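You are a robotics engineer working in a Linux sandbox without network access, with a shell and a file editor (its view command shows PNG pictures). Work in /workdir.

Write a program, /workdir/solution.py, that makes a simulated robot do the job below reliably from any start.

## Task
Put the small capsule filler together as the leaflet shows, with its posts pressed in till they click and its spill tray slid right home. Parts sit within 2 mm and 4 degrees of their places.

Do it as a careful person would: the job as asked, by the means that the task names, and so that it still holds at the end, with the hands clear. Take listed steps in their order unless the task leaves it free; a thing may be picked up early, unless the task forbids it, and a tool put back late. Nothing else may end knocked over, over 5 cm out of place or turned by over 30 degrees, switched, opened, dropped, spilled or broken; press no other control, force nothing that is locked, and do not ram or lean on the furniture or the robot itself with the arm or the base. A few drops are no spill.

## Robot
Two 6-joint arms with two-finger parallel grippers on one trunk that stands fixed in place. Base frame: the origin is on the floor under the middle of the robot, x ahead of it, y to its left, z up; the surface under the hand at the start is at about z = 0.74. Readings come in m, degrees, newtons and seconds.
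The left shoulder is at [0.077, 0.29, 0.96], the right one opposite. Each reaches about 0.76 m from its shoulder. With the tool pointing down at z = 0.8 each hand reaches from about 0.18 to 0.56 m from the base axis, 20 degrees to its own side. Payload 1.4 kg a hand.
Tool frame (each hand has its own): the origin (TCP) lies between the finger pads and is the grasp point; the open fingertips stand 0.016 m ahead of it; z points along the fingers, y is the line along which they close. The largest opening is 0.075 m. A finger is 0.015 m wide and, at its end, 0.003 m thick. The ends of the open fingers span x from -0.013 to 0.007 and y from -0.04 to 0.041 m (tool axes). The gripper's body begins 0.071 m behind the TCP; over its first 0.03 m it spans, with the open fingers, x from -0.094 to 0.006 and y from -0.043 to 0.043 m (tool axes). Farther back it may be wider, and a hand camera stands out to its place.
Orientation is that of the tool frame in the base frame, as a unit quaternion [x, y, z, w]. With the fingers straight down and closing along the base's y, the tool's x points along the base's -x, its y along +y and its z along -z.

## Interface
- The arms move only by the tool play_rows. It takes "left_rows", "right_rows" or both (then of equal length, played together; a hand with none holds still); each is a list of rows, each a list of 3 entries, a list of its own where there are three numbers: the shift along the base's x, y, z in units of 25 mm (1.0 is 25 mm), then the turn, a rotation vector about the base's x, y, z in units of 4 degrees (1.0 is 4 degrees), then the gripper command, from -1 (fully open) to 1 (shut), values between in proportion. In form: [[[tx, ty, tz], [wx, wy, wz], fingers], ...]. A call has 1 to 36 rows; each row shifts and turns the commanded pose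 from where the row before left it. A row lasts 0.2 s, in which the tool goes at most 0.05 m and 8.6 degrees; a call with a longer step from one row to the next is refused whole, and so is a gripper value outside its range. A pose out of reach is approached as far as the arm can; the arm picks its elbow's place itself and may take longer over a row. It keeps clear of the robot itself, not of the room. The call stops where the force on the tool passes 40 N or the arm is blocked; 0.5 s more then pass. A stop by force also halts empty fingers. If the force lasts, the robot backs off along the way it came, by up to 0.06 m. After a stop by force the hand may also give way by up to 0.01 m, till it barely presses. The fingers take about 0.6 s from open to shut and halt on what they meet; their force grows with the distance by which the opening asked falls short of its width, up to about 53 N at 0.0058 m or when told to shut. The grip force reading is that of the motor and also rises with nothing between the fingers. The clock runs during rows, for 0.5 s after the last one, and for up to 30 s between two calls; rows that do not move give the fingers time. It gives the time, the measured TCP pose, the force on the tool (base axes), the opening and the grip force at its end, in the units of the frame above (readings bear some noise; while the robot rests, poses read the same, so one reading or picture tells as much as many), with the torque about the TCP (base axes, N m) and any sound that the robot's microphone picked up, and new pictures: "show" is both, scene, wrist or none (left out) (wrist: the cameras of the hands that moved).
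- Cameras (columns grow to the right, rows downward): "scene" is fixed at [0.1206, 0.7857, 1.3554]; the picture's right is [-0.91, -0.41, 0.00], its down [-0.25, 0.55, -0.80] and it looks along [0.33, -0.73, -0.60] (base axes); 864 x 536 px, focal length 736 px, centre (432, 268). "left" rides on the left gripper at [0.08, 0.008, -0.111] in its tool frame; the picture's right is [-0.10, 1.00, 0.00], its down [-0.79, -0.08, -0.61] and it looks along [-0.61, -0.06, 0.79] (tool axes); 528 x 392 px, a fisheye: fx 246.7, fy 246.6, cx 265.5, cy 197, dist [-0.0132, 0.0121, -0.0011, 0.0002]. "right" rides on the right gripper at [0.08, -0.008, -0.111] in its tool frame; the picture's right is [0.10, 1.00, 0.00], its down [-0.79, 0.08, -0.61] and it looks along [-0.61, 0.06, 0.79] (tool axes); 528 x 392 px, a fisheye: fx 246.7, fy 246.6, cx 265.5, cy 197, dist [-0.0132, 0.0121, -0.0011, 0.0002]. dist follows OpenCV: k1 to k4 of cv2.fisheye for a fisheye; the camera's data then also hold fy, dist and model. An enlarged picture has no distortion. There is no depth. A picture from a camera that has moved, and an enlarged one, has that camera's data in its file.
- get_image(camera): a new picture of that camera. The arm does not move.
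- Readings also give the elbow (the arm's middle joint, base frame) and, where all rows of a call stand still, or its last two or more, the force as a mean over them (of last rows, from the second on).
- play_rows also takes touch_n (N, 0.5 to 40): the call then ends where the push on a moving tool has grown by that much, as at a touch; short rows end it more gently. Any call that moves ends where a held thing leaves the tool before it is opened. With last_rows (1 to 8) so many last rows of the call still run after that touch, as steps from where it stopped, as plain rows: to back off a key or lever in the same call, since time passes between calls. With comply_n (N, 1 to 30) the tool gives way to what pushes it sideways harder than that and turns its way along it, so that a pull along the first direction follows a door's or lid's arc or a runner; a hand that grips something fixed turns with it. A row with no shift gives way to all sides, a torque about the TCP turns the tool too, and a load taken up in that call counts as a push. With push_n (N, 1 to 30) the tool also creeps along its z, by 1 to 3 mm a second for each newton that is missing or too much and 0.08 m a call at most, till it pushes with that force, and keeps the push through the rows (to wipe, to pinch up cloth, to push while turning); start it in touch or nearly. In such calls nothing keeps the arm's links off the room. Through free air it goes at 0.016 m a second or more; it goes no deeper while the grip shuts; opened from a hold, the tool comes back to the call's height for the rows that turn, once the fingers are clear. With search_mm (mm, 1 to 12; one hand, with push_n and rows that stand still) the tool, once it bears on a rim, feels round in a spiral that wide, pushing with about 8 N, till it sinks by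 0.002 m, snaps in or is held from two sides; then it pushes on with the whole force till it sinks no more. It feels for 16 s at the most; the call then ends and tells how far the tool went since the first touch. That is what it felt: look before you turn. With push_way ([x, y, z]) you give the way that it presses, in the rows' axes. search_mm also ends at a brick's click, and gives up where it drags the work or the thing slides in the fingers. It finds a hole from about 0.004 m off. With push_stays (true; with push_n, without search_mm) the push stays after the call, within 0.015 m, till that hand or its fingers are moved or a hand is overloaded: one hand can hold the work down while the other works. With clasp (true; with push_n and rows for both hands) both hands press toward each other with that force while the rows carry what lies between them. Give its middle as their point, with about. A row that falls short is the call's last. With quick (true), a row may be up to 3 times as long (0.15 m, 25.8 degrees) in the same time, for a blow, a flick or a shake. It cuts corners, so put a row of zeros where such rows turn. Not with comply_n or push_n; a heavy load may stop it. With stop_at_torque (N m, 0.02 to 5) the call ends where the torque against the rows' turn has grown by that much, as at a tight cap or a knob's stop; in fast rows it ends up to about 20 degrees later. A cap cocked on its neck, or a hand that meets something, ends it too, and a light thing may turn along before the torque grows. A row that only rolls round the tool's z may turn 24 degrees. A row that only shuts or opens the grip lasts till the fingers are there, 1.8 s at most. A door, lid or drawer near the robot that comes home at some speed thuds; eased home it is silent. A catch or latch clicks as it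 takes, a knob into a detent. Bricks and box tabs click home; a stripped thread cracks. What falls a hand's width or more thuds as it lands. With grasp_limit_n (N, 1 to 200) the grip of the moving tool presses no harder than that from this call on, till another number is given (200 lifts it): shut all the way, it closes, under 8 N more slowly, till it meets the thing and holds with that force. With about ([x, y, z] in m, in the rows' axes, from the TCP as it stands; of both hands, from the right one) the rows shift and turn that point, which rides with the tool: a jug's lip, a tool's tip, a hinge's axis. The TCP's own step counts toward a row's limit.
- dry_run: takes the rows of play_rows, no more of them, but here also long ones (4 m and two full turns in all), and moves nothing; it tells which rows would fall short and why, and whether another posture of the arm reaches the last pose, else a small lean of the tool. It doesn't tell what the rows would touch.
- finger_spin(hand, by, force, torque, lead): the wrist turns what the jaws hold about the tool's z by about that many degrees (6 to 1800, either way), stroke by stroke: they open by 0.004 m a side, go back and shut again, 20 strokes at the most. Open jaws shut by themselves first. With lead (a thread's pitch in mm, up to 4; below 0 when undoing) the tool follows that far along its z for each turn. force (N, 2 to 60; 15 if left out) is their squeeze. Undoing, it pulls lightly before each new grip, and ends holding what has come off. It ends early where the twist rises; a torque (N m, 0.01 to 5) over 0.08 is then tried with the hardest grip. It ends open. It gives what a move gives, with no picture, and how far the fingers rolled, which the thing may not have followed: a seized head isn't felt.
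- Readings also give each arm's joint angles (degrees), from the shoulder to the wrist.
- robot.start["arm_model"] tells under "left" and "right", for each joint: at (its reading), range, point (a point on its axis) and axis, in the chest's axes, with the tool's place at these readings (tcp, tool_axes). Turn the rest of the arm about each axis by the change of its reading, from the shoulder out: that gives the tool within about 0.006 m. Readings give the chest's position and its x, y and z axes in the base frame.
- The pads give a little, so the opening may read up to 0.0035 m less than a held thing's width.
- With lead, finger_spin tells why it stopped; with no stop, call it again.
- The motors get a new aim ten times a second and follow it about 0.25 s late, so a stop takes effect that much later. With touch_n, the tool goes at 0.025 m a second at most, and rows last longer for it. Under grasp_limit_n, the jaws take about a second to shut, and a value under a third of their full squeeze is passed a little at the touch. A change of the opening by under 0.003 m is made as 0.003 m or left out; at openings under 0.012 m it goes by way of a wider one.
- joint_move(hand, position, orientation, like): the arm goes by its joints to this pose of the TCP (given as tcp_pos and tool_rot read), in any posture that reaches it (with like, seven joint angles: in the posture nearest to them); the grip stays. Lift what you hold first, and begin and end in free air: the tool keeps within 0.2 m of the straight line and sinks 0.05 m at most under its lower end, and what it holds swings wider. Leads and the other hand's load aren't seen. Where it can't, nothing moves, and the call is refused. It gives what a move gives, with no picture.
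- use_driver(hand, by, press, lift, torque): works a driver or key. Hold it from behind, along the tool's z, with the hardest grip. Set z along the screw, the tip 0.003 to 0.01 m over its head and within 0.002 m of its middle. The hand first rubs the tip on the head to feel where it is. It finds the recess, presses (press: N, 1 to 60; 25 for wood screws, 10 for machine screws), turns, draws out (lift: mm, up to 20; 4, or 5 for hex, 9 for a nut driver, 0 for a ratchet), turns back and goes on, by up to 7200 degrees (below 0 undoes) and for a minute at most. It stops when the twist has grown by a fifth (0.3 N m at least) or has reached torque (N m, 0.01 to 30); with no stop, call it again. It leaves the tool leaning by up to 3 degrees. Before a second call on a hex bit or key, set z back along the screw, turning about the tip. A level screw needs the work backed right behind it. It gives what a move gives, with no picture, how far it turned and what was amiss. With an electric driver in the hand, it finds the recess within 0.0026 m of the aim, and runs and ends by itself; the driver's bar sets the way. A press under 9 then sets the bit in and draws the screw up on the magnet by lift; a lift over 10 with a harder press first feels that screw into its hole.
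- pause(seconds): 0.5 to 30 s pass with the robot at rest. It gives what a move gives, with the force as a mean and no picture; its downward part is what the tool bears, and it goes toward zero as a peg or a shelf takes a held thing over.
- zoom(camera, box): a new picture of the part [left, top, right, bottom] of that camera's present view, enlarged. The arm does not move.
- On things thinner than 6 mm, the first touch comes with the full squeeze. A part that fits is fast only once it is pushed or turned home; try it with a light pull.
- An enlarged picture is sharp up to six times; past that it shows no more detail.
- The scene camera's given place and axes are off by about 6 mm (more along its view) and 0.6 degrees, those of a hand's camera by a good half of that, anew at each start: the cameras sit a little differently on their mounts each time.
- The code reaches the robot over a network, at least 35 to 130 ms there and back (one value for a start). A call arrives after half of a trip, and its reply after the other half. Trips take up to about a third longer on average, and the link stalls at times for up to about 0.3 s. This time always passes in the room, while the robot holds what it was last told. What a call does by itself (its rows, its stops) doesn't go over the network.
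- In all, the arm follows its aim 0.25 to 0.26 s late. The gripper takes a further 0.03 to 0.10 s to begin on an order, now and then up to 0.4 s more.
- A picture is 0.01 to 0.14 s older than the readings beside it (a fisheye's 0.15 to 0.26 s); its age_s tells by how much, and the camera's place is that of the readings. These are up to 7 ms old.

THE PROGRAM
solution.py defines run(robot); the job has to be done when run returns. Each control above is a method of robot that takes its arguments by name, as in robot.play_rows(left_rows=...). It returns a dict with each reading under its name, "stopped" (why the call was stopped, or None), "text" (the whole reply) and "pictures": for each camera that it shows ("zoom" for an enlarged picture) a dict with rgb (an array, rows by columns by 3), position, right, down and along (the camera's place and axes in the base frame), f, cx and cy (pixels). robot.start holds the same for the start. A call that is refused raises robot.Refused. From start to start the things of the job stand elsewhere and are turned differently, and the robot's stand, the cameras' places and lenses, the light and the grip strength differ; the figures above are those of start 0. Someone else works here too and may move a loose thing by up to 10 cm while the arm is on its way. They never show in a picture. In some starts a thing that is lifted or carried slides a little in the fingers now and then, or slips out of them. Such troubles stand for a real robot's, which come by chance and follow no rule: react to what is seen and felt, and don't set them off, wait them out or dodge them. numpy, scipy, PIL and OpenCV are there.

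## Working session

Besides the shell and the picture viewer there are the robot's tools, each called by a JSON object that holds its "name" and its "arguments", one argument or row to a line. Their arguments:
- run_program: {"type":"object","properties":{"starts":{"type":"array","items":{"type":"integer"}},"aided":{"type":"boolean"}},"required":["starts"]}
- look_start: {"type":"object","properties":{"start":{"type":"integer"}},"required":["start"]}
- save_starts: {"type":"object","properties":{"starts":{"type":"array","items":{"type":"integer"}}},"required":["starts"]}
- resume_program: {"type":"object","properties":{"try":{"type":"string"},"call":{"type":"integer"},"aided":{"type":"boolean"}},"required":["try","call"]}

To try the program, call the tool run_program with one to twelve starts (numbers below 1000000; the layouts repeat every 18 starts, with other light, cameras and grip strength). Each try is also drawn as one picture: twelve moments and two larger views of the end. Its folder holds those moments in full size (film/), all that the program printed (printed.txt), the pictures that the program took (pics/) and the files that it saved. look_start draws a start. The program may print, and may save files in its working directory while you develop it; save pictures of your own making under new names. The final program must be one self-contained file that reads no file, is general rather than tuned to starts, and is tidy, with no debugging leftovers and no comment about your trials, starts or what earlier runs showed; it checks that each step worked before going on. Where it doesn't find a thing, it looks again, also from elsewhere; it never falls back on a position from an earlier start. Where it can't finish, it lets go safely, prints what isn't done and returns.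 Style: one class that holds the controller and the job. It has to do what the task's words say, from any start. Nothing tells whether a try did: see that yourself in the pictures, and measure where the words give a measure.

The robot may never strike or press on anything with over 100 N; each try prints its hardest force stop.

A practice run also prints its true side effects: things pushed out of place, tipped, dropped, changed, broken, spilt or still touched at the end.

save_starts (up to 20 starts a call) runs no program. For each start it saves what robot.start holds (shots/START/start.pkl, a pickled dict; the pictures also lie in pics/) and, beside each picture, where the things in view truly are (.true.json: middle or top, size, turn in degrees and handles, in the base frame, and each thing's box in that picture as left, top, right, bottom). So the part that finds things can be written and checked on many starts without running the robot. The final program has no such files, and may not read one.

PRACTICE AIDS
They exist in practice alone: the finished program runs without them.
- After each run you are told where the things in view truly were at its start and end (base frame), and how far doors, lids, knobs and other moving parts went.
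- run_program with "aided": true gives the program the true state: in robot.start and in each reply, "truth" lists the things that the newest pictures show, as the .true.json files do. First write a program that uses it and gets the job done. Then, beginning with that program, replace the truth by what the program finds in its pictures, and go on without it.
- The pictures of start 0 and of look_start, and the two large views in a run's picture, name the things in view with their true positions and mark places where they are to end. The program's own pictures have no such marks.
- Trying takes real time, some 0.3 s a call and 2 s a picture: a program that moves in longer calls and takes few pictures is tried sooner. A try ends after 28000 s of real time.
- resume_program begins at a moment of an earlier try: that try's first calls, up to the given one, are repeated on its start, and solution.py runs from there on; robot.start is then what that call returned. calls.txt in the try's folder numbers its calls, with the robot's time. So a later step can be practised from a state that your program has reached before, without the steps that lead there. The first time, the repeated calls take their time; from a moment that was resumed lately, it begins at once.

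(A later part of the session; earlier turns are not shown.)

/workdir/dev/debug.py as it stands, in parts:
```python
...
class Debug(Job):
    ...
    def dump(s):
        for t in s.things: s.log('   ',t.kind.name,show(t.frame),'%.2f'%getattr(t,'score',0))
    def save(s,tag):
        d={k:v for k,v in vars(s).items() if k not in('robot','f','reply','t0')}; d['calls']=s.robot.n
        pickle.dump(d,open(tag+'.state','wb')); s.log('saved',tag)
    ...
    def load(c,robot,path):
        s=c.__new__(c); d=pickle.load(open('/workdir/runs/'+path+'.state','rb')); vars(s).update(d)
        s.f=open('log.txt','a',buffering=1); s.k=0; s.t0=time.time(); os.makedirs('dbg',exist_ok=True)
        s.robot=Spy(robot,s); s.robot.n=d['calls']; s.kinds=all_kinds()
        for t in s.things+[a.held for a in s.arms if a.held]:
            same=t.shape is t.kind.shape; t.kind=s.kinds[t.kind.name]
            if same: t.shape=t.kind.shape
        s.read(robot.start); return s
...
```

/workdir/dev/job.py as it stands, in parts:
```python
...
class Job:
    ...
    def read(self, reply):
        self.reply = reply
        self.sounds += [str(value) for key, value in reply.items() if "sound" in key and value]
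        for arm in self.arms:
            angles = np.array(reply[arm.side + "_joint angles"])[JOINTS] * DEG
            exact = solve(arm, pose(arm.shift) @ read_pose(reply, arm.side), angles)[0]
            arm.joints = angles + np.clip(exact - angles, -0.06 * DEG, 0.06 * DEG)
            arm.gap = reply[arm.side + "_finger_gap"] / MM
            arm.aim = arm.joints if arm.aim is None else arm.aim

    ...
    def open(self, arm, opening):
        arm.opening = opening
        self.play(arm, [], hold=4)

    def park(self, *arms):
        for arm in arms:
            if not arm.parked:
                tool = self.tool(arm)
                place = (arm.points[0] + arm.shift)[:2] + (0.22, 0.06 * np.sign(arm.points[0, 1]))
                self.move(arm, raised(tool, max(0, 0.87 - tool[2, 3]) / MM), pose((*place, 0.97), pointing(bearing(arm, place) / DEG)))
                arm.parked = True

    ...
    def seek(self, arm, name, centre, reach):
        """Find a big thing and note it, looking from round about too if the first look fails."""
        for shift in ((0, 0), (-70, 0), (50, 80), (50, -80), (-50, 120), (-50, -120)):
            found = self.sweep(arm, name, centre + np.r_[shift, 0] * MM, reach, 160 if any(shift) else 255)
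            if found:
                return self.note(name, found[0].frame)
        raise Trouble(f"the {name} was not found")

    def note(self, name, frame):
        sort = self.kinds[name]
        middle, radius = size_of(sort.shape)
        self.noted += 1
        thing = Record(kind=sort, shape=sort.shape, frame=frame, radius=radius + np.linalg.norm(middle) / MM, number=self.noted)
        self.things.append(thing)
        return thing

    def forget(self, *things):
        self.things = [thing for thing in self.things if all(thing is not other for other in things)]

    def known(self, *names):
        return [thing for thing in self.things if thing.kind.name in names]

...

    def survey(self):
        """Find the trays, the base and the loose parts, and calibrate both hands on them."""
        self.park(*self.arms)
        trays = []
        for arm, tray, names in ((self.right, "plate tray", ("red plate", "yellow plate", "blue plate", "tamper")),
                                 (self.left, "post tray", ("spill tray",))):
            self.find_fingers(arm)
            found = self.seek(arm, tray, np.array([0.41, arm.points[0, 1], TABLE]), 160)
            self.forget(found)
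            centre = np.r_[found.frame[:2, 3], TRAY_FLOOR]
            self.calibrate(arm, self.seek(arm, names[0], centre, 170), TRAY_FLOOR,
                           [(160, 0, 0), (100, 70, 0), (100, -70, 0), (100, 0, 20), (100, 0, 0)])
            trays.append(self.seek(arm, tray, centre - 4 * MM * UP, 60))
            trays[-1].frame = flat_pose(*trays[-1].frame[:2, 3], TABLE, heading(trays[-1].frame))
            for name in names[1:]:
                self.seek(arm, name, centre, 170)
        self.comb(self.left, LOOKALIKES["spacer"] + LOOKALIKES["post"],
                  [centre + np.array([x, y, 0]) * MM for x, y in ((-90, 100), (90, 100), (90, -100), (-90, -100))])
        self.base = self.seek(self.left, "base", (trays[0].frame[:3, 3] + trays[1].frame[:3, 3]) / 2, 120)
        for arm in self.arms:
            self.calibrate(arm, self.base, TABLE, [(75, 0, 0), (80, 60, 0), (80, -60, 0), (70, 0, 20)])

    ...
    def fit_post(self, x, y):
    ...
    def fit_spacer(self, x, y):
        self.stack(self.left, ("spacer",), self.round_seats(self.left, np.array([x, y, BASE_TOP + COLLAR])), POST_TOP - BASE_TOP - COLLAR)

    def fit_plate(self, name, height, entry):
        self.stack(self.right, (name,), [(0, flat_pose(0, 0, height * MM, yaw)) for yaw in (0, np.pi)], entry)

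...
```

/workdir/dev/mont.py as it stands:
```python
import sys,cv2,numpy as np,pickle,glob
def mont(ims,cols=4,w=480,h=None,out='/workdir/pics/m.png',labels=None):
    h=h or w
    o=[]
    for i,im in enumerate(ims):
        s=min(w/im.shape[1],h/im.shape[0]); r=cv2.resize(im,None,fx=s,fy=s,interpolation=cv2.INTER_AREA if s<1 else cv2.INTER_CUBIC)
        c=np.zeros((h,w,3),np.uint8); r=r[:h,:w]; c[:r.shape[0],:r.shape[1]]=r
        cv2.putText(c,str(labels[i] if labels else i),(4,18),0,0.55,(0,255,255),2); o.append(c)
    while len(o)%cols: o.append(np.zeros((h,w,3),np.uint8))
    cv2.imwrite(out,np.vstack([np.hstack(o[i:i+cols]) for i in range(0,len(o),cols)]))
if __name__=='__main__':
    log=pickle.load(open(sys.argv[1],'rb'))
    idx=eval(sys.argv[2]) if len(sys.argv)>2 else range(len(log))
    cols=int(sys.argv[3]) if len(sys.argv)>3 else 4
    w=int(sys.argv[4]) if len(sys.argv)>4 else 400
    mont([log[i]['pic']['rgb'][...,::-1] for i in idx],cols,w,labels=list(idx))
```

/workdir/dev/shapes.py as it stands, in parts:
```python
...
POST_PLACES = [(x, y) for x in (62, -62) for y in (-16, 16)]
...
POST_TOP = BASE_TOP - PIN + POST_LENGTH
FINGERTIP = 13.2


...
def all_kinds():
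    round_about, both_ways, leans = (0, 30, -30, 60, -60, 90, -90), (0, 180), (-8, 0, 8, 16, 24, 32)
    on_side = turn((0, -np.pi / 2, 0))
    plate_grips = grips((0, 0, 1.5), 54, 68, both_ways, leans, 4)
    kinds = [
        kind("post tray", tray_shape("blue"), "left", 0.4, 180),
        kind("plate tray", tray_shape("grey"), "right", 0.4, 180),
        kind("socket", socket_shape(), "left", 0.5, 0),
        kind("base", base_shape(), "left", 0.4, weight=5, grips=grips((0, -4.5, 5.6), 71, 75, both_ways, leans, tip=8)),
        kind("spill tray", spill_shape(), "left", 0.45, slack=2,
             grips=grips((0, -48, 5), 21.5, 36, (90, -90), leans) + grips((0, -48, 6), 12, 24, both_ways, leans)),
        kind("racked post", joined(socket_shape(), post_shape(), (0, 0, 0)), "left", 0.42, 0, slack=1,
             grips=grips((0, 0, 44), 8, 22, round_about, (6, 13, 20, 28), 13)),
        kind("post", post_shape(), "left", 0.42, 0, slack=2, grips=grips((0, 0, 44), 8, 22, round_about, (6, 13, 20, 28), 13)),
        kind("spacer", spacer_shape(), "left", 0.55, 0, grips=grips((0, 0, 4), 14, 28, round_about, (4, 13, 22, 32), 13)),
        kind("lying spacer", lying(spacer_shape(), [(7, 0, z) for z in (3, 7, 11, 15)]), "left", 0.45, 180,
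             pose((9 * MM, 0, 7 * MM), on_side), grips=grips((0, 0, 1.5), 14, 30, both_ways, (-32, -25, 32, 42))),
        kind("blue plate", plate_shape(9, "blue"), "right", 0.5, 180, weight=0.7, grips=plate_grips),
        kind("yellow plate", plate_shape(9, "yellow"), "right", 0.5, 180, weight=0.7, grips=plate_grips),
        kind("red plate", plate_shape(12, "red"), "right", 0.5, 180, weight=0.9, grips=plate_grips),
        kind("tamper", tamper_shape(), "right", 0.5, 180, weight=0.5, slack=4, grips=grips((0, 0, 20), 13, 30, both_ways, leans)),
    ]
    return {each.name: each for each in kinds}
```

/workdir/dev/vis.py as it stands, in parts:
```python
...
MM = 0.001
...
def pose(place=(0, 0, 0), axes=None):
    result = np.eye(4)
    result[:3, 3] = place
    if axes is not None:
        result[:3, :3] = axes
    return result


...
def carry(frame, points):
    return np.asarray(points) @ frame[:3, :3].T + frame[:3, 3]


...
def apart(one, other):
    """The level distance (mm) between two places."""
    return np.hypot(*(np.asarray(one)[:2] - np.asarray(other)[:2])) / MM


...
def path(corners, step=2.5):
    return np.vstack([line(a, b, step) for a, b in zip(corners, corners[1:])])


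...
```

```bash
cd /workdir && ls runs && cat truth.py && cat runs/017_start0/log.txt | tail -120 && cat dev/v.py dev/off.py dev/t3.py
```

```text
002_start0
003_start0
004_start0
005_start10
005_start11
005_start12
005_start13
005_start8
006_start0
007_start0
008_start0
008_start10
008_start12
008_start13
008_start2
009_start0
009_start1
009_start2
009_start3
010_start0
010_start1
010_start2
011_start1
012_start1
013_start17
013_start3
013_start6
014_start17
014_start3
014_start6
014_start9
015_start0
015_start17
015_start9
016_start0
016_start17
016_start9
017_start0
import json,pickle,glob
def things(i):
    out={}
    best=[]
    for c in ('scene','left','right'):
        t=json.load(open(f'shots/{i}/pics/000_{c}.true.json'))['things']
        for x in t:
            out[(x['name'],tuple(x['centre']))]=x
    return list(out.values())
if __name__=='__main__':
  for i in range(18):
    t=things(i)
    print('---',i)
    for n in ['filler base','spill tray','spacer','post tray','plate tray','narrow tamper','narrow body plate']:
        print('   ',n,[(x['centre'],x['yaw'],x['tilt']) for x in t if x['name']==n])
    print('   tilted',[(x['name'],x['tilt']) for x in t if x['tilt']], set(x['name'] for x in t)-{'filler base','spill tray','spacer','post tray','plate tray','narrow tamper','narrow body plate','guide post','narrow middle plate','narrow capping plate'})
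[137] in hand [-0.41 -0.12 -0.03  0.13 -0.38 -0.05] 6.6
[139] #19 held post 0.40 (297.1 -29.0 774.1 yaw -54.0 tilt 0.9) 80
[139] in hand [ 0.37 -0.11 -0.13 -0.12  0.39  0.04] 6.6
[140] #20 assembly 0.54 (347.1 0.8 740.4 yaw -133.5 tilt 0.2) 1164
[142] #21 held post 0.50 (291.7 -33.0 760.4 yaw -54.7 tilt 0.1) 82
[142] in hand [ 0.2   0.12 -0.35  0.01 -0.15 -0.01] 6.6
[143] #22 assembly 0.53 (347.1 0.6 739.9 yaw -133.6 tilt 0.1) 1100
[143] trim 0 [ 1.07 -0.21]
[144] trim 1 [-2.12  1.96]
[145] trim 2 [-0.62  1.98]
[146] trim 3 [ 0.69 -1.36]
[147] trim 4 [-0.12 -1.28]
[148] trim 5 [ 0.08 -1.26]
[149] trim 6 [ 0.2 -0.1]
[149] lined up [ 0.09 -0.2  14.68 -0.04 -0.26  0.07]
[150] lowered [-0.91  0.44  5.    0.2   0.01  0.09]
[151] pressed 5 [-0.6, 0.0, 2.3] []
[152] depth [-1.94  0.53  1.49  0.24  0.15  0.22]
[153] pressed 10 [0.5, -1.7, 7.6] []
[154] depth [-1.5   0.11  1.33  0.15  0.11  0.1 ]
[155] pressed 16 [0.2, -0.5, 13.3] []
[156] depth [-1.71  0.25  1.61  0.2   0.09  0.11]
[157] reply {'heard': 'snap'}
[157] pressed 23 [-0.9, 0.9, 20.1] []
[158] depth [-1.17  0.53  0.25  0.17  0.17  0.11]
[159] pressed 30 [1.6, -0.5, 27.2] []
[160] depth [-2.5   0.67 -0.15  0.1   0.12  0.21]
[163] #23 assembly 0.55 (348.7 2.2 740.1 yaw -133.4 tilt 0.2) 861
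[164] #24 set post 0.45 (294.0 -32.0 747.2 yaw -54.5 tilt 0.2) 122
[164] lies [ 0.44 -0.25  1.11 -0.01 -0.08 -0.01]
[164] grip racked post 0.0 -30 13
[166] #25 racked post 0.44 0.44 0.44 (460.4 263.0 743.1 yaw 0.0 tilt 0.4) 160
[168] #26 racked post 0.50 0.50 0.31 (460.4 262.8 742.8 yaw 0.0 tilt 0.6) 158
[169] trim 0 [-0.63  0.63]
[170] at grip [-0.05  0.5  -1.13  0.34  0.09 -0.  ]
[171] gap 6.6 8
[173] #27 held post 0.50 (462.2 262.8 765.5 yaw -6.6 tilt 0.3) 80
[173] in hand [ 0.29 -0.04  0.18 -0.05 -0.73  0.02] 6.6
[175] #28 held post 0.40 (380.6 61.4 774.9 yaw -37.8 tilt 0.8) 83
[175] in hand [ 0.34 -0.05 -0.12 -0.14  0.43  0.05] 6.6
[176] #29 assembly 0.56 (347.5 1.8 739.7 yaw -133.6 tilt 0.4) 1254
[178] #30 held post 0.45 (379.5 59.5 759.6 yaw -37.9 tilt 0.4) 81
[178] in hand [ 0.06 -0.04 -0.03 -0.03 -0.06  0.01] 6.6
[179] #31 assembly 0.55 (347.3 1.5 739.8 yaw -133.5 tilt 0.4) 1182
[179] trim 0 [-1.04 -1.94]
[180] trim 1 [ 0.31 -2.1 ]
[181] trim 2 [ 0.58 -1.11]
[182] trim 3 [-0.44 -0.83]
[183] trim 4 [-0.61 -0.29]
[183] lined up [-0.58  0.17 14.06  0.17 -0.32 -0.48]
[184] lowered [-1.34  0.18  3.97 -0.05 -0.13 -0.4 ]
[185] pressed 5 [0.2, -0.1, 2.5] []
[186] depth [-1.48 -0.25  2.55 -0.16 -0.14 -0.41]
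[187] pressed 10 [1.2, -1.2, 8.1] []
[188] depth [-1.69 -0.19  1.73 -0.18 -0.14 -0.4 ]
[189] reply {'heard': 'snap'}
[189] pressed 16 [-0.8, 0.4, 14.5] []
[190] depth [-2.48  0.13  0.5  -0.13 -0.02 -0.39]
[191] pressed 23 [-0.6, 0.6, 21.1] []
[192] depth [-1.47 -0.37  0.23 -0.2  -0.04 -0.39]
[193] pressed 30 [-0.2, -0.2, 26.6] []
[194] depth [-2.13 -0.42  0.33 -0.17 -0.12 -0.47]
[197] #32 assembly 0.56 (349.6 3.0 740.4 yaw -133.3 tilt 0.5) 910
[198] #33 set post 0.43 (380.6 58.8 745.9 yaw -37.5 tilt 0.3) 122
[198] lies [ 0.18  0.24  0.01  0.05  0.21 -0.01]
[198] grip racked post 0.01 0 13
[200] #34 racked post 0.56 0.56 0.56 (436.1 372.3 742.6 yaw 0.4 tilt 0.8) 160
[202] #35 racked post 0.55 0.55 0.55 (436.0 371.5 741.6 yaw 0.3 tilt 0.8) 159
[203] trim 0 [0.65 0.23]
[204] at grip [-0.02  1.    0.56 -0.05  0.07 -0.01]
[205] gap 6.6 8
[207] #36 held post 0.56 (436.8 371.9 765.7 yaw 9.1 tilt 0.6) 82
[207] in hand [-0.22 -0.08  0.06  0.14 -0.4  -0.05] 6.6
[210] #37 held post 0.39 (316.9 -53.5 777.1 yaw -54.1 tilt 0.6) 85
[210] in hand [ 0.21 -0.06 -0.21 -0.14  0.25  0.05] 6.6
[211] #38 assembly 0.57 (347.1 0.9 740.1 yaw -133.8 tilt 0.2) 1269
[213] #39 held post 0.43 (315.9 -54.7 759.7 yaw -54.2 tilt 0.4) 83
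[213] in hand [ 0.07 -0.04 -0.07 -0.05 -0.02  0.02] 6.6
[214] #40 assembly 0.56 (347.0 1.2 740.4 yaw -133.7 tilt 0.2) 1261
[214] trim 0 [-0.07  0.03]
[214] lined up [-0.02  0.02 13.51 -0.22  0.06 -0.08]
[215] lowered [-1.32 -0.79  9.86 -0.12 -0.08  0.11]
[216] wiggled [-2.6  -1.65  9.32 -0.33  0.03  0.02]
[217] #41 held post 0.44 (316.4 -51.7 755.5 yaw -54.1 tilt 0.6) 84
[217] in hand [ 0.01 -0.   -0.06  0.02  0.03 -0.01] 6.6
[218] #42 assembly 0.55 (348.0 2.5 740.0 yaw -133.5 tilt 0.3) 1251
[218] stuck [-0.92 -1.72  9.73 -0.3   0.06 -0.2 ]
[221] #43 held post 0.42 (315.9 -54.5 760.3 yaw -53.9 tilt 0.2) 83
[221] in hand [ 0.08  0.01 -0.09  0.01 -0.09 -0.  ] 6.6
[222] #44 assembly 0.55 (347.2 0.9 740.2 yaw -133.6 tilt 0.2) 1263
[222] trim 0 [ 0.09 -0.48]
[222] lined up [-0.27 -0.45 14.23  0.11 -0.14  0.15]
[223] lowered [-0.86  0.52  4.87  0.36 -0.21  0.3 ]
[224] pressed 5 [-1.2, 0.8, 2.5] []
[225] depth [-1.51  0.07  1.27  0.41 -0.28  0.39]
[226] pressed 10 [0.3, -0.7, 8.9] []
[227] depth [-2.    0.69  1.3   0.51 -0.3   0.39]
[228] reply {'heard': 'snap'}
[228] pressed 16 [-0.4, -1.7, 14.2] []
[229] depth [-1.72  1.18  0.14  0.68 -0.47  0.37]
[230] pressed 23 [0.5, -1.4, 21.2] []
[231] depth [-1.46  1.13 -0.01  0.67 -0.49  0.37]
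[232] pressed 30 [0.5, 0.3, 27.0] []
[233] depth [-1.16  0.94  0.04  0.77 -0.36  0.22]
[236] #45 assembly 0.56 (348.5 2.0 740.5 yaw -133.6 tilt 0.3) 1004
[237] #46 set post 0.43 (317.7 -54.6 746.4 yaw -54.1 tilt 0.3) 122
[237] lies [ 0.29  0.78 -0.23  0.18  0.02 -0.  ]
Traceback (most recent call last):
  File "/workdir/dev/debug.py", line 64, in run
    try: f(robot)
         ~^^^^^^^
  File "solution.py", line 7, in run
    for x,y in sorted(POST_PLACES,key=lambda p:p[1]): s.fit_post(x,y)
                                                      ~~~~~~~~~~^^^^^
  File "/workdir/dev/job.py", line 616, in fit_post
    self.fetch(arm, LOOKALIKES["post"], seats)
    ~~~~~~~~~~^^^^^^^^^^^^^^^^^^^^^^^^^^^^^^^^
  File "/workdir/dev/job.py", line 468, in fetch
    raise Trouble(f"no {names[0]} was found")
RuntimeError: no racked post was found
import sys,glob,cv2
sys.path.insert(0,'/workdir/dev')
from mont import mont
# v.py "glob" "idx" cols w
ims=[];lab=[]
for d in sorted(glob.glob('/workdir/runs/'+sys.argv[1])):
    for i in eval(sys.argv[2]):
        im=cv2.imread('%s/dbg/%03d.jpg'%(d,i))
        if im is not None: ims.append(im);lab.append('%s:%d'%(d.split('start')[1],i) if '*' in sys.argv[1] else i)
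cols=int(sys.argv[3]) if len(sys.argv)>3 else 4
mont(ims,cols,int(sys.argv[4]) if len(sys.argv)>4 else min(528,1980//cols),labels=lab)
import sys; sys.path.insert(0,'/workdir/dev')
from debug import *
import glob
from mont import mont
def load(p):
    d=pickle.load(open(p,'rb'))
    v=make_view(dict(rgb=d['rgb'],f=d['f'],cx=d['centre'][0]+.5,cy=d['centre'][1]+.5),d['camera'])
    v.clear=np.unpackbits(d['clear'])[:v.clear.size].reshape(v.clear.shape)
    return d,v
class Fake:
    def __init__(s,n): s.start=pickle.load(open(f'/workdir/shots/{n}/start.pkl','rb'))
from off import *
sys.path.insert(0,'/workdir'); import os; os.chdir('/workdir')
from truth import things
N={'filler base':'base','spill tray':'spill tray','spacer':'spacer','post tray':'post tray','plate tray':'plate tray','narrow tamper':'tamper','narrow body plate':'blue plate','narrow middle plate':'yellow plate','narrow capping plate':'red plate','guide post':'racked post'}
def world(n):
    j=Job(Fake(n))
    for t in things(n):
        if t['name'] not in N: continue
        k=N[t['name']]; c=t['centre']; z=TABLE if k in('base','post tray','plate tray') or (k=='spacer' and c[2]<.7505) else TRAY_FLOOR
        F=flat_pose(c[0],c[1],z,t['yaw']*DEG)
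        if k=='spill tray': F=F@pose((0,.013,0))
        if k=='spacer' and t['tilt']>45: k='lying spacer'; F=F@flat_pose(0,0,0,np.pi/2)@j.kinds[k].rest
        x=j.note(k,F)
        if k=='base': j.base=x
    return j
if __name__=='__main__':
  for n in range(18):
    j=world(n); t=time.time(); P=j.base_places(); goal=P[0][1]
    places = [(abs(off) / 12, goal @ flat_pose(0, 0, 0, off * DEG)) for off in (0, 10, -10, 45, -45, 90, -90)]
    r=[j.plan(a,j.base,places) for a in j.arms]
    print(n,show(j.base.frame),show(goal),'%.1f'%P[0][0],[round(apart(goal[:3,3],a.points[0])) for a in j.arms],[(round(c,1),g and (g.heading,g.lean)) for c,g in r],'%.1fs'%(time.time()-t))
```

View /workdir/start0/pics/000_scene.png

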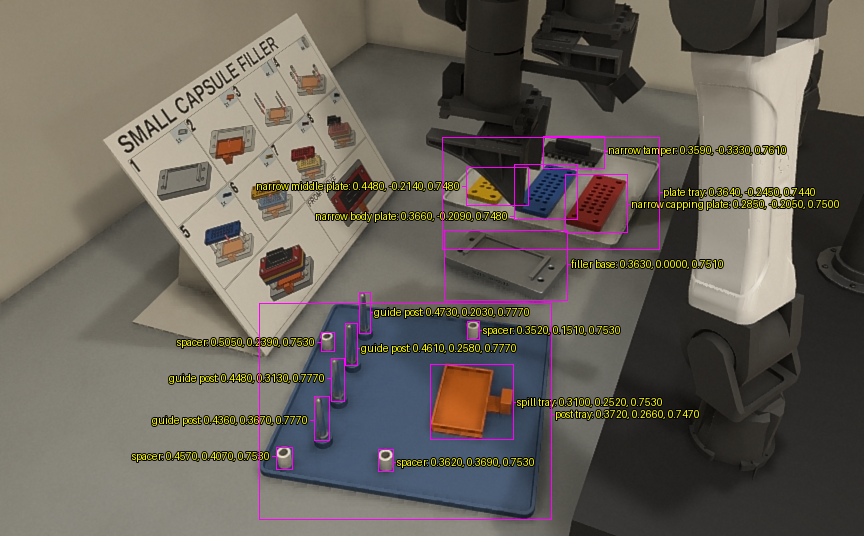

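```bash
cd /workdir && python3 - <<'E'
import re
p='dev/job.py'; s=open(p).read()
s=s.replace('''self.sounds += [str(value) for key, value in reply.items() if "sound" in key and value]''','''self.sounds += [str(reply["heard"])] if reply.get("heard") else []''')
s=s.replace('''        self.base = self.seek(self.left, "base", (trays[0]''','''        self.complete_rack(trays[1])
        self.base = self.seek(self.left, "base", (trays[0]''')
s=s.replace('''    def survey(self):''','''    def complete_rack(self, tray):
        """The posts stand in a row of sockets along one end of their tray: note all four at the end where some were seen."""
        seen = self.known("racked post")
        rows = [carry(tray.frame, np.array([(x, y, 4) for x in SOCKET_PLACES]) * MM) for y in (SOCKET_ROW, -SOCKET_ROW)]
        row = max(rows, key=lambda row: sum(apart(place, post.frame[:3, 3]) < 15 for place in row for post in seen))
        self.forget(*seen)
        for place in row:
            self.note("racked post", pose(place)).score = 1

    def survey(self):''')
open(p,'w').write(s)
p='dev/shapes.py'; s=open(p).read()
s=s.replace('''FINGERTIP = 13.2
''','''SOCKET_PLACES, SOCKET_ROW = (-84, -28, 28, 84), 85
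FINGERTIP = 13.2
''')
s=s.replace('''"left", 0.42, 0, slack=1,''','''"left", 0.34, 0, slack=1,''')
open(p,'w').write(s)
E
cat > solution.py <<'E'
import sys; sys.path.insert(0,'/workdir/dev')
from debug import *
@guard
def run(robot):
    s=Debug.load(robot,'017_start0/spill'); s.keep=1
    s.dump(); s.complete_rack(s.known('post tray')[0]); s.dump()
    P=sorted(POST_PLACES,key=lambda p:p[1])
    for x,y in P: s.fit_post(x,y)
    s.save('posts')
    for x,y in P: s.fit_spacer(x,y)
    s.save('spacers')
    for n,h in (('blue plate',35.8),('yellow plate',44.8),('red plate',53.8)):
        s.fit_plate(n,h,POST_TOP-h); s.save(n.split()[0])
    s.fit_plate('tamper',65.8-12.4,12); s.save('tamper')
    s.park(*s.arms)
E
cat runs/017_start0/calls.txt | head -3; grep saved runs/017_start0/log.txt; wc -l runs/017_start0/calls.txt
```

```text
1 3.7 s play_rows
2 7.7 s play_rows
3 9.5 s play_rows
[127] saved spill
237 runs/017_start0/calls.txt
```

{"name": "resume_program", "arguments": {
  "try": "017_start0",
  "call": 127,
  "aided": true
}}

```text
start 0: the program ran to its end; ended at 676 s after 291 calls; force stops 0; side effects: filler spacer3 is still touched; picture: runs/018_start0/film.png
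truly, at the start (base frame, m): filler base middle [0.363, 0.0, 0.751], turned 171.0 degrees; spill tray middle [0.31, 0.252, 0.753], turned -77.0 degrees; spacer middle [0.505, 0.239, 0.753], turned -165.0 degrees; spacer middle [0.457, 0.407, 0.753], turned -67.0 degrees; spacer middle [0.362, 0.369, 0.753], turned 67.0 degrees; spacer middle [0.352, 0.151, 0.753], turned -156.0 degrees; narrow body plate middle [0.366, -0.209, 0.748], turned -93.0 degrees; narrow middle plate middle [0.448, -0.214, 0.748], turned -93.0 degrees; narrow capping plate middle [0.285, -0.205, 0.75], turned -93.0 degrees; narrow tamper middle [0.359, -0.333, 0.761], turned -3.0 degrees; guide post middle [0.436, 0.367, 0.777], turned -77.0 degrees; guide post middle [0.448, 0.313, 0.777], turned -77.0 degrees; guide post middle [0.461, 0.258, 0.777], turned -77.0 degrees; guide post middle [0.473, 0.203, 0.777], turned -77.0 degrees; post tray middle [0.372, 0.266, 0.747], turned -77.0 degrees; plate tray middle [0.364, -0.245, 0.744], turned -93.0 degrees
truly, at the end (base frame, m): filler base middle [0.35, -0.002, 0.751], turned -133.0 degrees; spill tray middle [0.341, 0.007, 0.765], turned -133.0 degrees; spacer middle [0.505, 0.239, 0.753], turned -165.0 degrees; spacer middle [0.457, 0.407, 0.753], turned -67.0 degrees; spacer middle [0.362, 0.369, 0.753], turned 67.0 degrees; spacer middle [0.295, -0.041, 0.822], turned -180.0 degrees; narrow body plate middle [0.366, -0.209, 0.748], turned -93.0 degrees; narrow middle plate middle [0.448, -0.214, 0.748], turned -93.0 degrees; narrow capping plate middle [0.285, -0.205, 0.75], turned -93.0 degrees; narrow tamper middle [0.359, -0.333, 0.761], turned -3.0 degrees; guide post middle [0.404, 0.032, 0.78], turned -123.0 degrees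; guide post middle [0.319, -0.058, 0.78], turned -131.0 degrees; guide post middle [0.381, 0.054, 0.78], turned -109.0 degrees; guide post middle [0.296, -0.036, 0.78], turned -119.0 degrees; plate tray middle [0.364, -0.245, 0.744], turned -93.0 degrees; post tray middle [0.372, 0.266, 0.747], turned -77.0 degrees
EXC RuntimeError("the left arm stopped: row 10 (row 10: the arm would meet the robot's body; short by 0.005 m and 0.0 degrees)")
```

```bash
cd /workdir && sed -n '/saved posts/,$p' runs/018_start0/log.txt | cut -c1-200; grep -c . runs/018_start0/log.txt; ls runs/018_start0/dbg | tail -1
```

```text
[312] saved posts
[312] grip spacer 3.55 90 32
[314] #53 spacer 0.77 0.77 0.76 (351.2 153.9 742.7 yaw -0.2 tilt 0.5) 85
[316] #54 spacer 0.68 0.68 0.68 (351.4 154.4 742.3 yaw -0.3 tilt 0.8) 85
[317] trim 0 [ 0.54 -0.62]
[318] at grip [ 0.19  2.09 -0.14  0.07  0.09  0.25]
[319] gap 12.6 14
[321] #55 held spacer 0.62 (353.9 155.6 767.0 yaw -27.5 tilt 1.2) 42
[321] in hand [-2.15 -0.13  0.73  0.15 -0.42 -0.15] 12.6
[323] #56 held spacer 0.60 (296.0 -32.1 833.6 yaw -54.8 tilt 0.2) 42
[323] in hand [-0.35 -0.08  0.52  0.06 -0.1  -0.05] 12.6
[324] #57 assembly 0.58 (347.7 0.2 741.0 yaw -133.7 tilt 0.3) 1285
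[326] #58 held spacer 0.62 (294.0 -32.2 815.9 yaw -55.2 tilt 0.5) 42
[326] in hand [-0.1   0.    0.08  0.08 -0.19 -0.08] 12.6
[327] #59 assembly 0.60 (347.7 0.1 740.8 yaw -133.7 tilt 0.3) 1207
[327] trim 0 [-0.7  -1.51]
[328] trim 1 [-1.38  1.56]
[329] trim 2 [-1.43 -0.35]
[330] trim 3 [-1.3   0.48]
[331] trim 4 [-1.3   1.29]
[332] trim 5 [-0.61 -0.05]
[332] lined up [-0.47  0.16 54.7   0.15 -0.73  0.49]
[333] lowered [-0.03  2.93 53.    0.76 -0.91  0.52]
[334] wiggled [-0.59  3.37 53.14  0.84 -1.01  0.17]
[335] #60 held spacer 0.60 (296.4 -35.8 811.7 yaw -55.0 tilt 1.2) 42
[335] in hand [-0.02 -0.03  0.03 -0.01  0.01  0.01] 12.6
[336] #61 assembly 0.61 (349.1 1.3 740.4 yaw -133.2 tilt 0.3) 1197
[336] stuck [ 1.27  2.65 53.3   0.79 -0.9  -0.33]
[339] #62 held spacer 0.62 (296.7 -32.5 818.6 yaw -54.7 tilt 0.3) 42
[339] in hand [-0.01 -0.01  0.02  0.02  0.12 -0.02] 12.6
[340] #63 assembly 0.59 (347.6 0.2 740.3 yaw -133.5 tilt 0.3) 1239
[342] #64 held spacer 0.63 (294.1 -34.6 817.2 yaw -55.0 tilt 0.4) 42
[342] in hand [ 0.    0.01 -0.   -0.01  0.04  0.01] 12.6
[343] #65 assembly 0.60 (347.4 0.0 740.5 yaw -133.6 tilt 0.3) 1213
[343] trim 0 [-0.88  0.66]
[344] trim 1 [-1.27 -0.45]
[345] trim 2 [-0.52 -0.02]
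[345] lined up [-0.29  0.08 58.14  0.12 -0.78  0.44]
[346] lowered [-0.22  1.86 53.09  0.42 -0.82  0.48]
[347] wiggled [-1.14  2.14 53.13  0.42 -0.56  0.03]
[348] #66 held spacer 0.60 (295.9 -34.6 811.6 yaw -55.1 tilt 0.5) 42
[348] in hand [-0.06 -0.01  0.06 -0.01 -0.2   0.01] 12.6
[349] #67 assembly 0.61 (348.9 1.2 740.4 yaw -133.3 tilt 0.3) 1197
[349] stuck [ 0.53  1.69 53.2   0.44 -0.35 -0.21]
[352] #68 held spacer 0.62 (295.5 -35.7 818.5 yaw -54.9 tilt 0.4) 42
[352] in hand [ 0.09  0.01 -0.14  0.01  0.04 -0.01] 12.6
[353] #69 assembly 0.59 (348.0 0.1 740.6 yaw -133.6 tilt 0.3) 1228
[355] #70 held spacer 0.64 (295.5 -35.6 818.1 yaw -55.2 tilt 0.3) 42
[355] in hand [ 0.02 -0.02 -0.01  0.01  0.03 -0.01] 12.6
[356] #71 assembly 0.59 (347.9 0.5 740.6 yaw -133.6 tilt 0.3) 1229
[356] trim 0 [-1.86  2.21]
[357] trim 1 [-2.02  0.06]
[358] trim 2 [-0.61  0.57]
[359] trim 3 [-1.52  1.28]
[360] trim 4 [-1.32  0.13]
[361] trim 5 [-1.15  0.13]
[362] trim 6 [-1.03  1.09]
[363] trim 7 [ 0.92 -1.27]
[364] lined up [-0.44 -0.1  56.17 -0.25 -1.45  0.13]
[365] lowered [-0.29  1.06 53.23  0.25 -1.59  0.19]
[366] wiggled [-0.78  0.97 53.13  0.23 -1.49  0.07]
[367] #72 held spacer 0.61 (295.3 -33.7 811.5 yaw -55.0 tilt 1.4) 42
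[367] in hand [-0.13 -0.03  0.17 -0.04 -0.08  0.03] 12.6
[368] #73 assembly 0.61 (348.7 1.5 740.4 yaw -133.2 tilt 0.3) 1170
[368] stuck [ 0.23  0.86 53.21  0.15 -1.34 -0.27]
[371] #74 held spacer 0.62 (295.7 -34.1 817.5 yaw -54.7 tilt 0.5) 42
[371] in hand [ 0.02  0.02 -0.03  0.02  0.   -0.02] 12.6
[372] #75 assembly 0.59 (347.3 0.3 740.5 yaw -133.7 tilt 0.4) 1217
[372] trim 0 [-2.76  0.53]
[373] trim 1 [-1.83  0.86]
[374] trim 2 [-0.97 -0.38]
[375] trim 3 [-1.17  0.36]
[376] trim 4 [-1.7   1.73]
[377] trim 5 [-0.54  0.33]
[377] lined up [-0.08  0.24 57.39 -0.02 -1.3   0.84]
[378] lowered [-0.21  2.23 53.17  0.6  -1.48  0.9 ]
[379] wiggled [-1.25  3.9  53.35  0.97 -1.28  0.84]
[380] #76 held spacer 0.61 (297.0 -35.5 811.8 yaw -54.3 tilt 1.4) 42
[380] in hand [-0.01 -0.01  0.01 -0.01 -0.01  0.01] 12.6
[381] #77 assembly 0.60 (348.8 0.9 740.5 yaw -133.3 tilt 0.3) 1192
[381] stuck [ 0.19  2.96 53.25  0.82 -1.19  0.44]
[384] #78 held spacer 0.63 (295.3 -31.4 817.3 yaw -54.7 tilt 0.2) 42
[384] in hand [-0.03  0.02  0.03 -0.01  0.04  0.01] 12.6
[385] #79 assembly 0.59 (347.8 0.0 740.9 yaw -133.6 tilt 0.2) 1209
[385] trim 0 [-1.81 -2.42]
[386] trim 1 [-2.2   1.23]
[387] trim 2 [-1.4  -0.06]
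[388] trim 3 [-1.42  0.51]
[389] trim 4 [-0.3   0.12]
[389] lined up [-0.14  0.12 56.19  0.03 -1.63  0.84]
[390] lowered [-0.23  2.14 52.93  0.67 -1.76  0.88]
[391] wiggled [-1.23  3.96 52.97  0.84 -1.48  0.4 ]
[392] #80 held spacer 0.61 (297.3 -35.9 811.7 yaw -54.7 tilt 1.6) 42
[392] in hand [ 0.01 -0.01 -0.01 -0.    0.01  0.  ] 12.6
[393] #81 assembly 0.59 (349.1 1.3 740.5 yaw -133.2 tilt 0.3) 1195
[393] stuck [ 0.68  3.37 53.26  0.92 -1.4  -0.01]
[396] #82 held spacer 0.64 (298.3 -33.9 818.4 yaw -55.2 tilt 0.3) 42
[396] in hand [ 0.03 -0.01 -0.05 -0.    0.    0.  ] 12.6
[397] #83 assembly 0.59 (347.6 0.8 740.6 yaw -133.7 tilt 0.4) 1253
[399] #84 held spacer 0.63 (295.4 -35.1 818.6 yaw -55.2 tilt 0.2) 42
[399] in hand [-0.   -0.    0.    0.   -0.03 -0.  ] 12.4
[400] #85 assembly 0.60 (347.7 0.2 740.6 yaw -133.6 tilt 0.3) 1239
[400] trim 0 [-2.06  1.47]
[401] trim 1 [-1.33  0.23]
[402] trim 2 [-1.55  0.81]
[403] trim 3 [-0.85  0.01]
[404] trim 4 [-1.7   1.48]
[405] trim 5 [-1.43  0.69]
[406] trim 6 [-0.55 -0.36]
[406] lined up [-0.62 -0.11 59.18 -0.57 -0.8   0.29]
[407] lowered [-0.26  1.49 52.97 -0.15 -0.87  0.29]
[408] wiggled [-1.1   2.36 53.   -0.07 -0.71 -0.07]
[409] #86 held spacer 0.62 (296.1 -34.6 811.5 yaw -55.2 tilt 0.7) 42
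[409] in hand [-0.05  0.02  0.06  0.01 -0.07 -0.01] 12.4
[410] #87 assembly 0.61 (349.2 1.2 740.3 yaw -133.3 tilt 0.3) 1199
[410] stuck [ 0.61  1.51 53.19 -0.03 -0.54 -0.44]
[413] #88 held spacer 0.62 (295.8 -35.3 818.1 yaw -54.8 tilt 0.4) 42
[413] in hand [ 0.07 -0.01 -0.09 -0.02  0.04  0.02] 12.4
[414] #89 assembly 0.45 (347.9 -1.0 741.7 yaw -133.5 tilt 0.4) 1215
[414] trim 0 [-2.06  0.43]
[415] trim 1 [ 0.06 -0.02]
[415] lined up [ 0.44 -0.01 56.76 -0.37 -0.55  0.36]
[416] lowered [ 0.73  2.08 51.85  0.16 -0.57  0.35]
[417] wiggled [-0.85  3.24 51.49  0.37 -0.44  0.3 ]
[418] reply {'left hand out of reach, approached as far as the arm can': "row 10 (row 10: the arm would meet the robot's body; short by 0.005 m and 0.0 degrees)"}
Traceback (most recent call last):
  File "/workdir/dev/debug.py", line 64, in run
    try: f(robot)
         ~^^^^^^^
  File "solution.py", line 10, in run
    for x,y in P: s.fit_spacer(x,y)
                  ~~~~~~~~~~~~^^^^^
  File "/workdir/dev/job.py", line 653, in fit_spacer
    self.stack(self.left, ("spacer",), self.round_seats(self.left, np.array([x, y, BASE_TOP + COLLAR])), POST_TOP - BASE_TOP - COLLAR)
    ~~~~~~~~~~^^^^^^^^^^^^^^^^^^^^^^^^^^^^^^^^^^^^^^^^^^^^^^^^^^^^^^^^^^^^^^^^^^^^^^^^^^^^^^^^^^^^^^^^^^^^^^^^^^^^^^^^^^^^^^^^^^^^^^^^
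  File "/workdir/dev/job.py", line 643, in stack
    self.slide(arm, raised(self.tool(arm), -2 - self.offset(arm, seat)[2]), pace=4)
    ~~~~~~~~~~^^^^^^^^^^^^^^^^^^^^^^^^^^^^^^^^^^^^^^^^^^^^^^^^^^^^^^^^^^^^^^^^^^^^^
  File "/workdir/dev/job.py", line 90, in slide
    self.follow(arm, self.route(arm, targets, pace), force)
    ~~~~~~~~~~~^^^^^^^^^^^^^^^^^^^^^^^^^^^^^^^^^^^^^^^^^^^^
  File "/workdir/dev/job.py", line 75, in follow
    self.play(arm, aims, hold)
    ~~~~~~~~~^^^^^^^^^^^^^^^^^
  File "/workdir/dev/job.py", line 47, in play
    raise Trouble(f"the {arm.side} arm stopped: {self.reply['stopped'] or self.reply[short[0]]}")
RuntimeError: the left arm stopped: row 10 (row 10: the arm would meet the robot's body; short by 0.005 m and 0.0 degrees)
376
089.pkl
```

```bash
cd /workdir && python3 dev/v.py "018_start0" "[54,55,58,59,60,61,70,72,84,88,89]" 4
```

```text
(no output)
```

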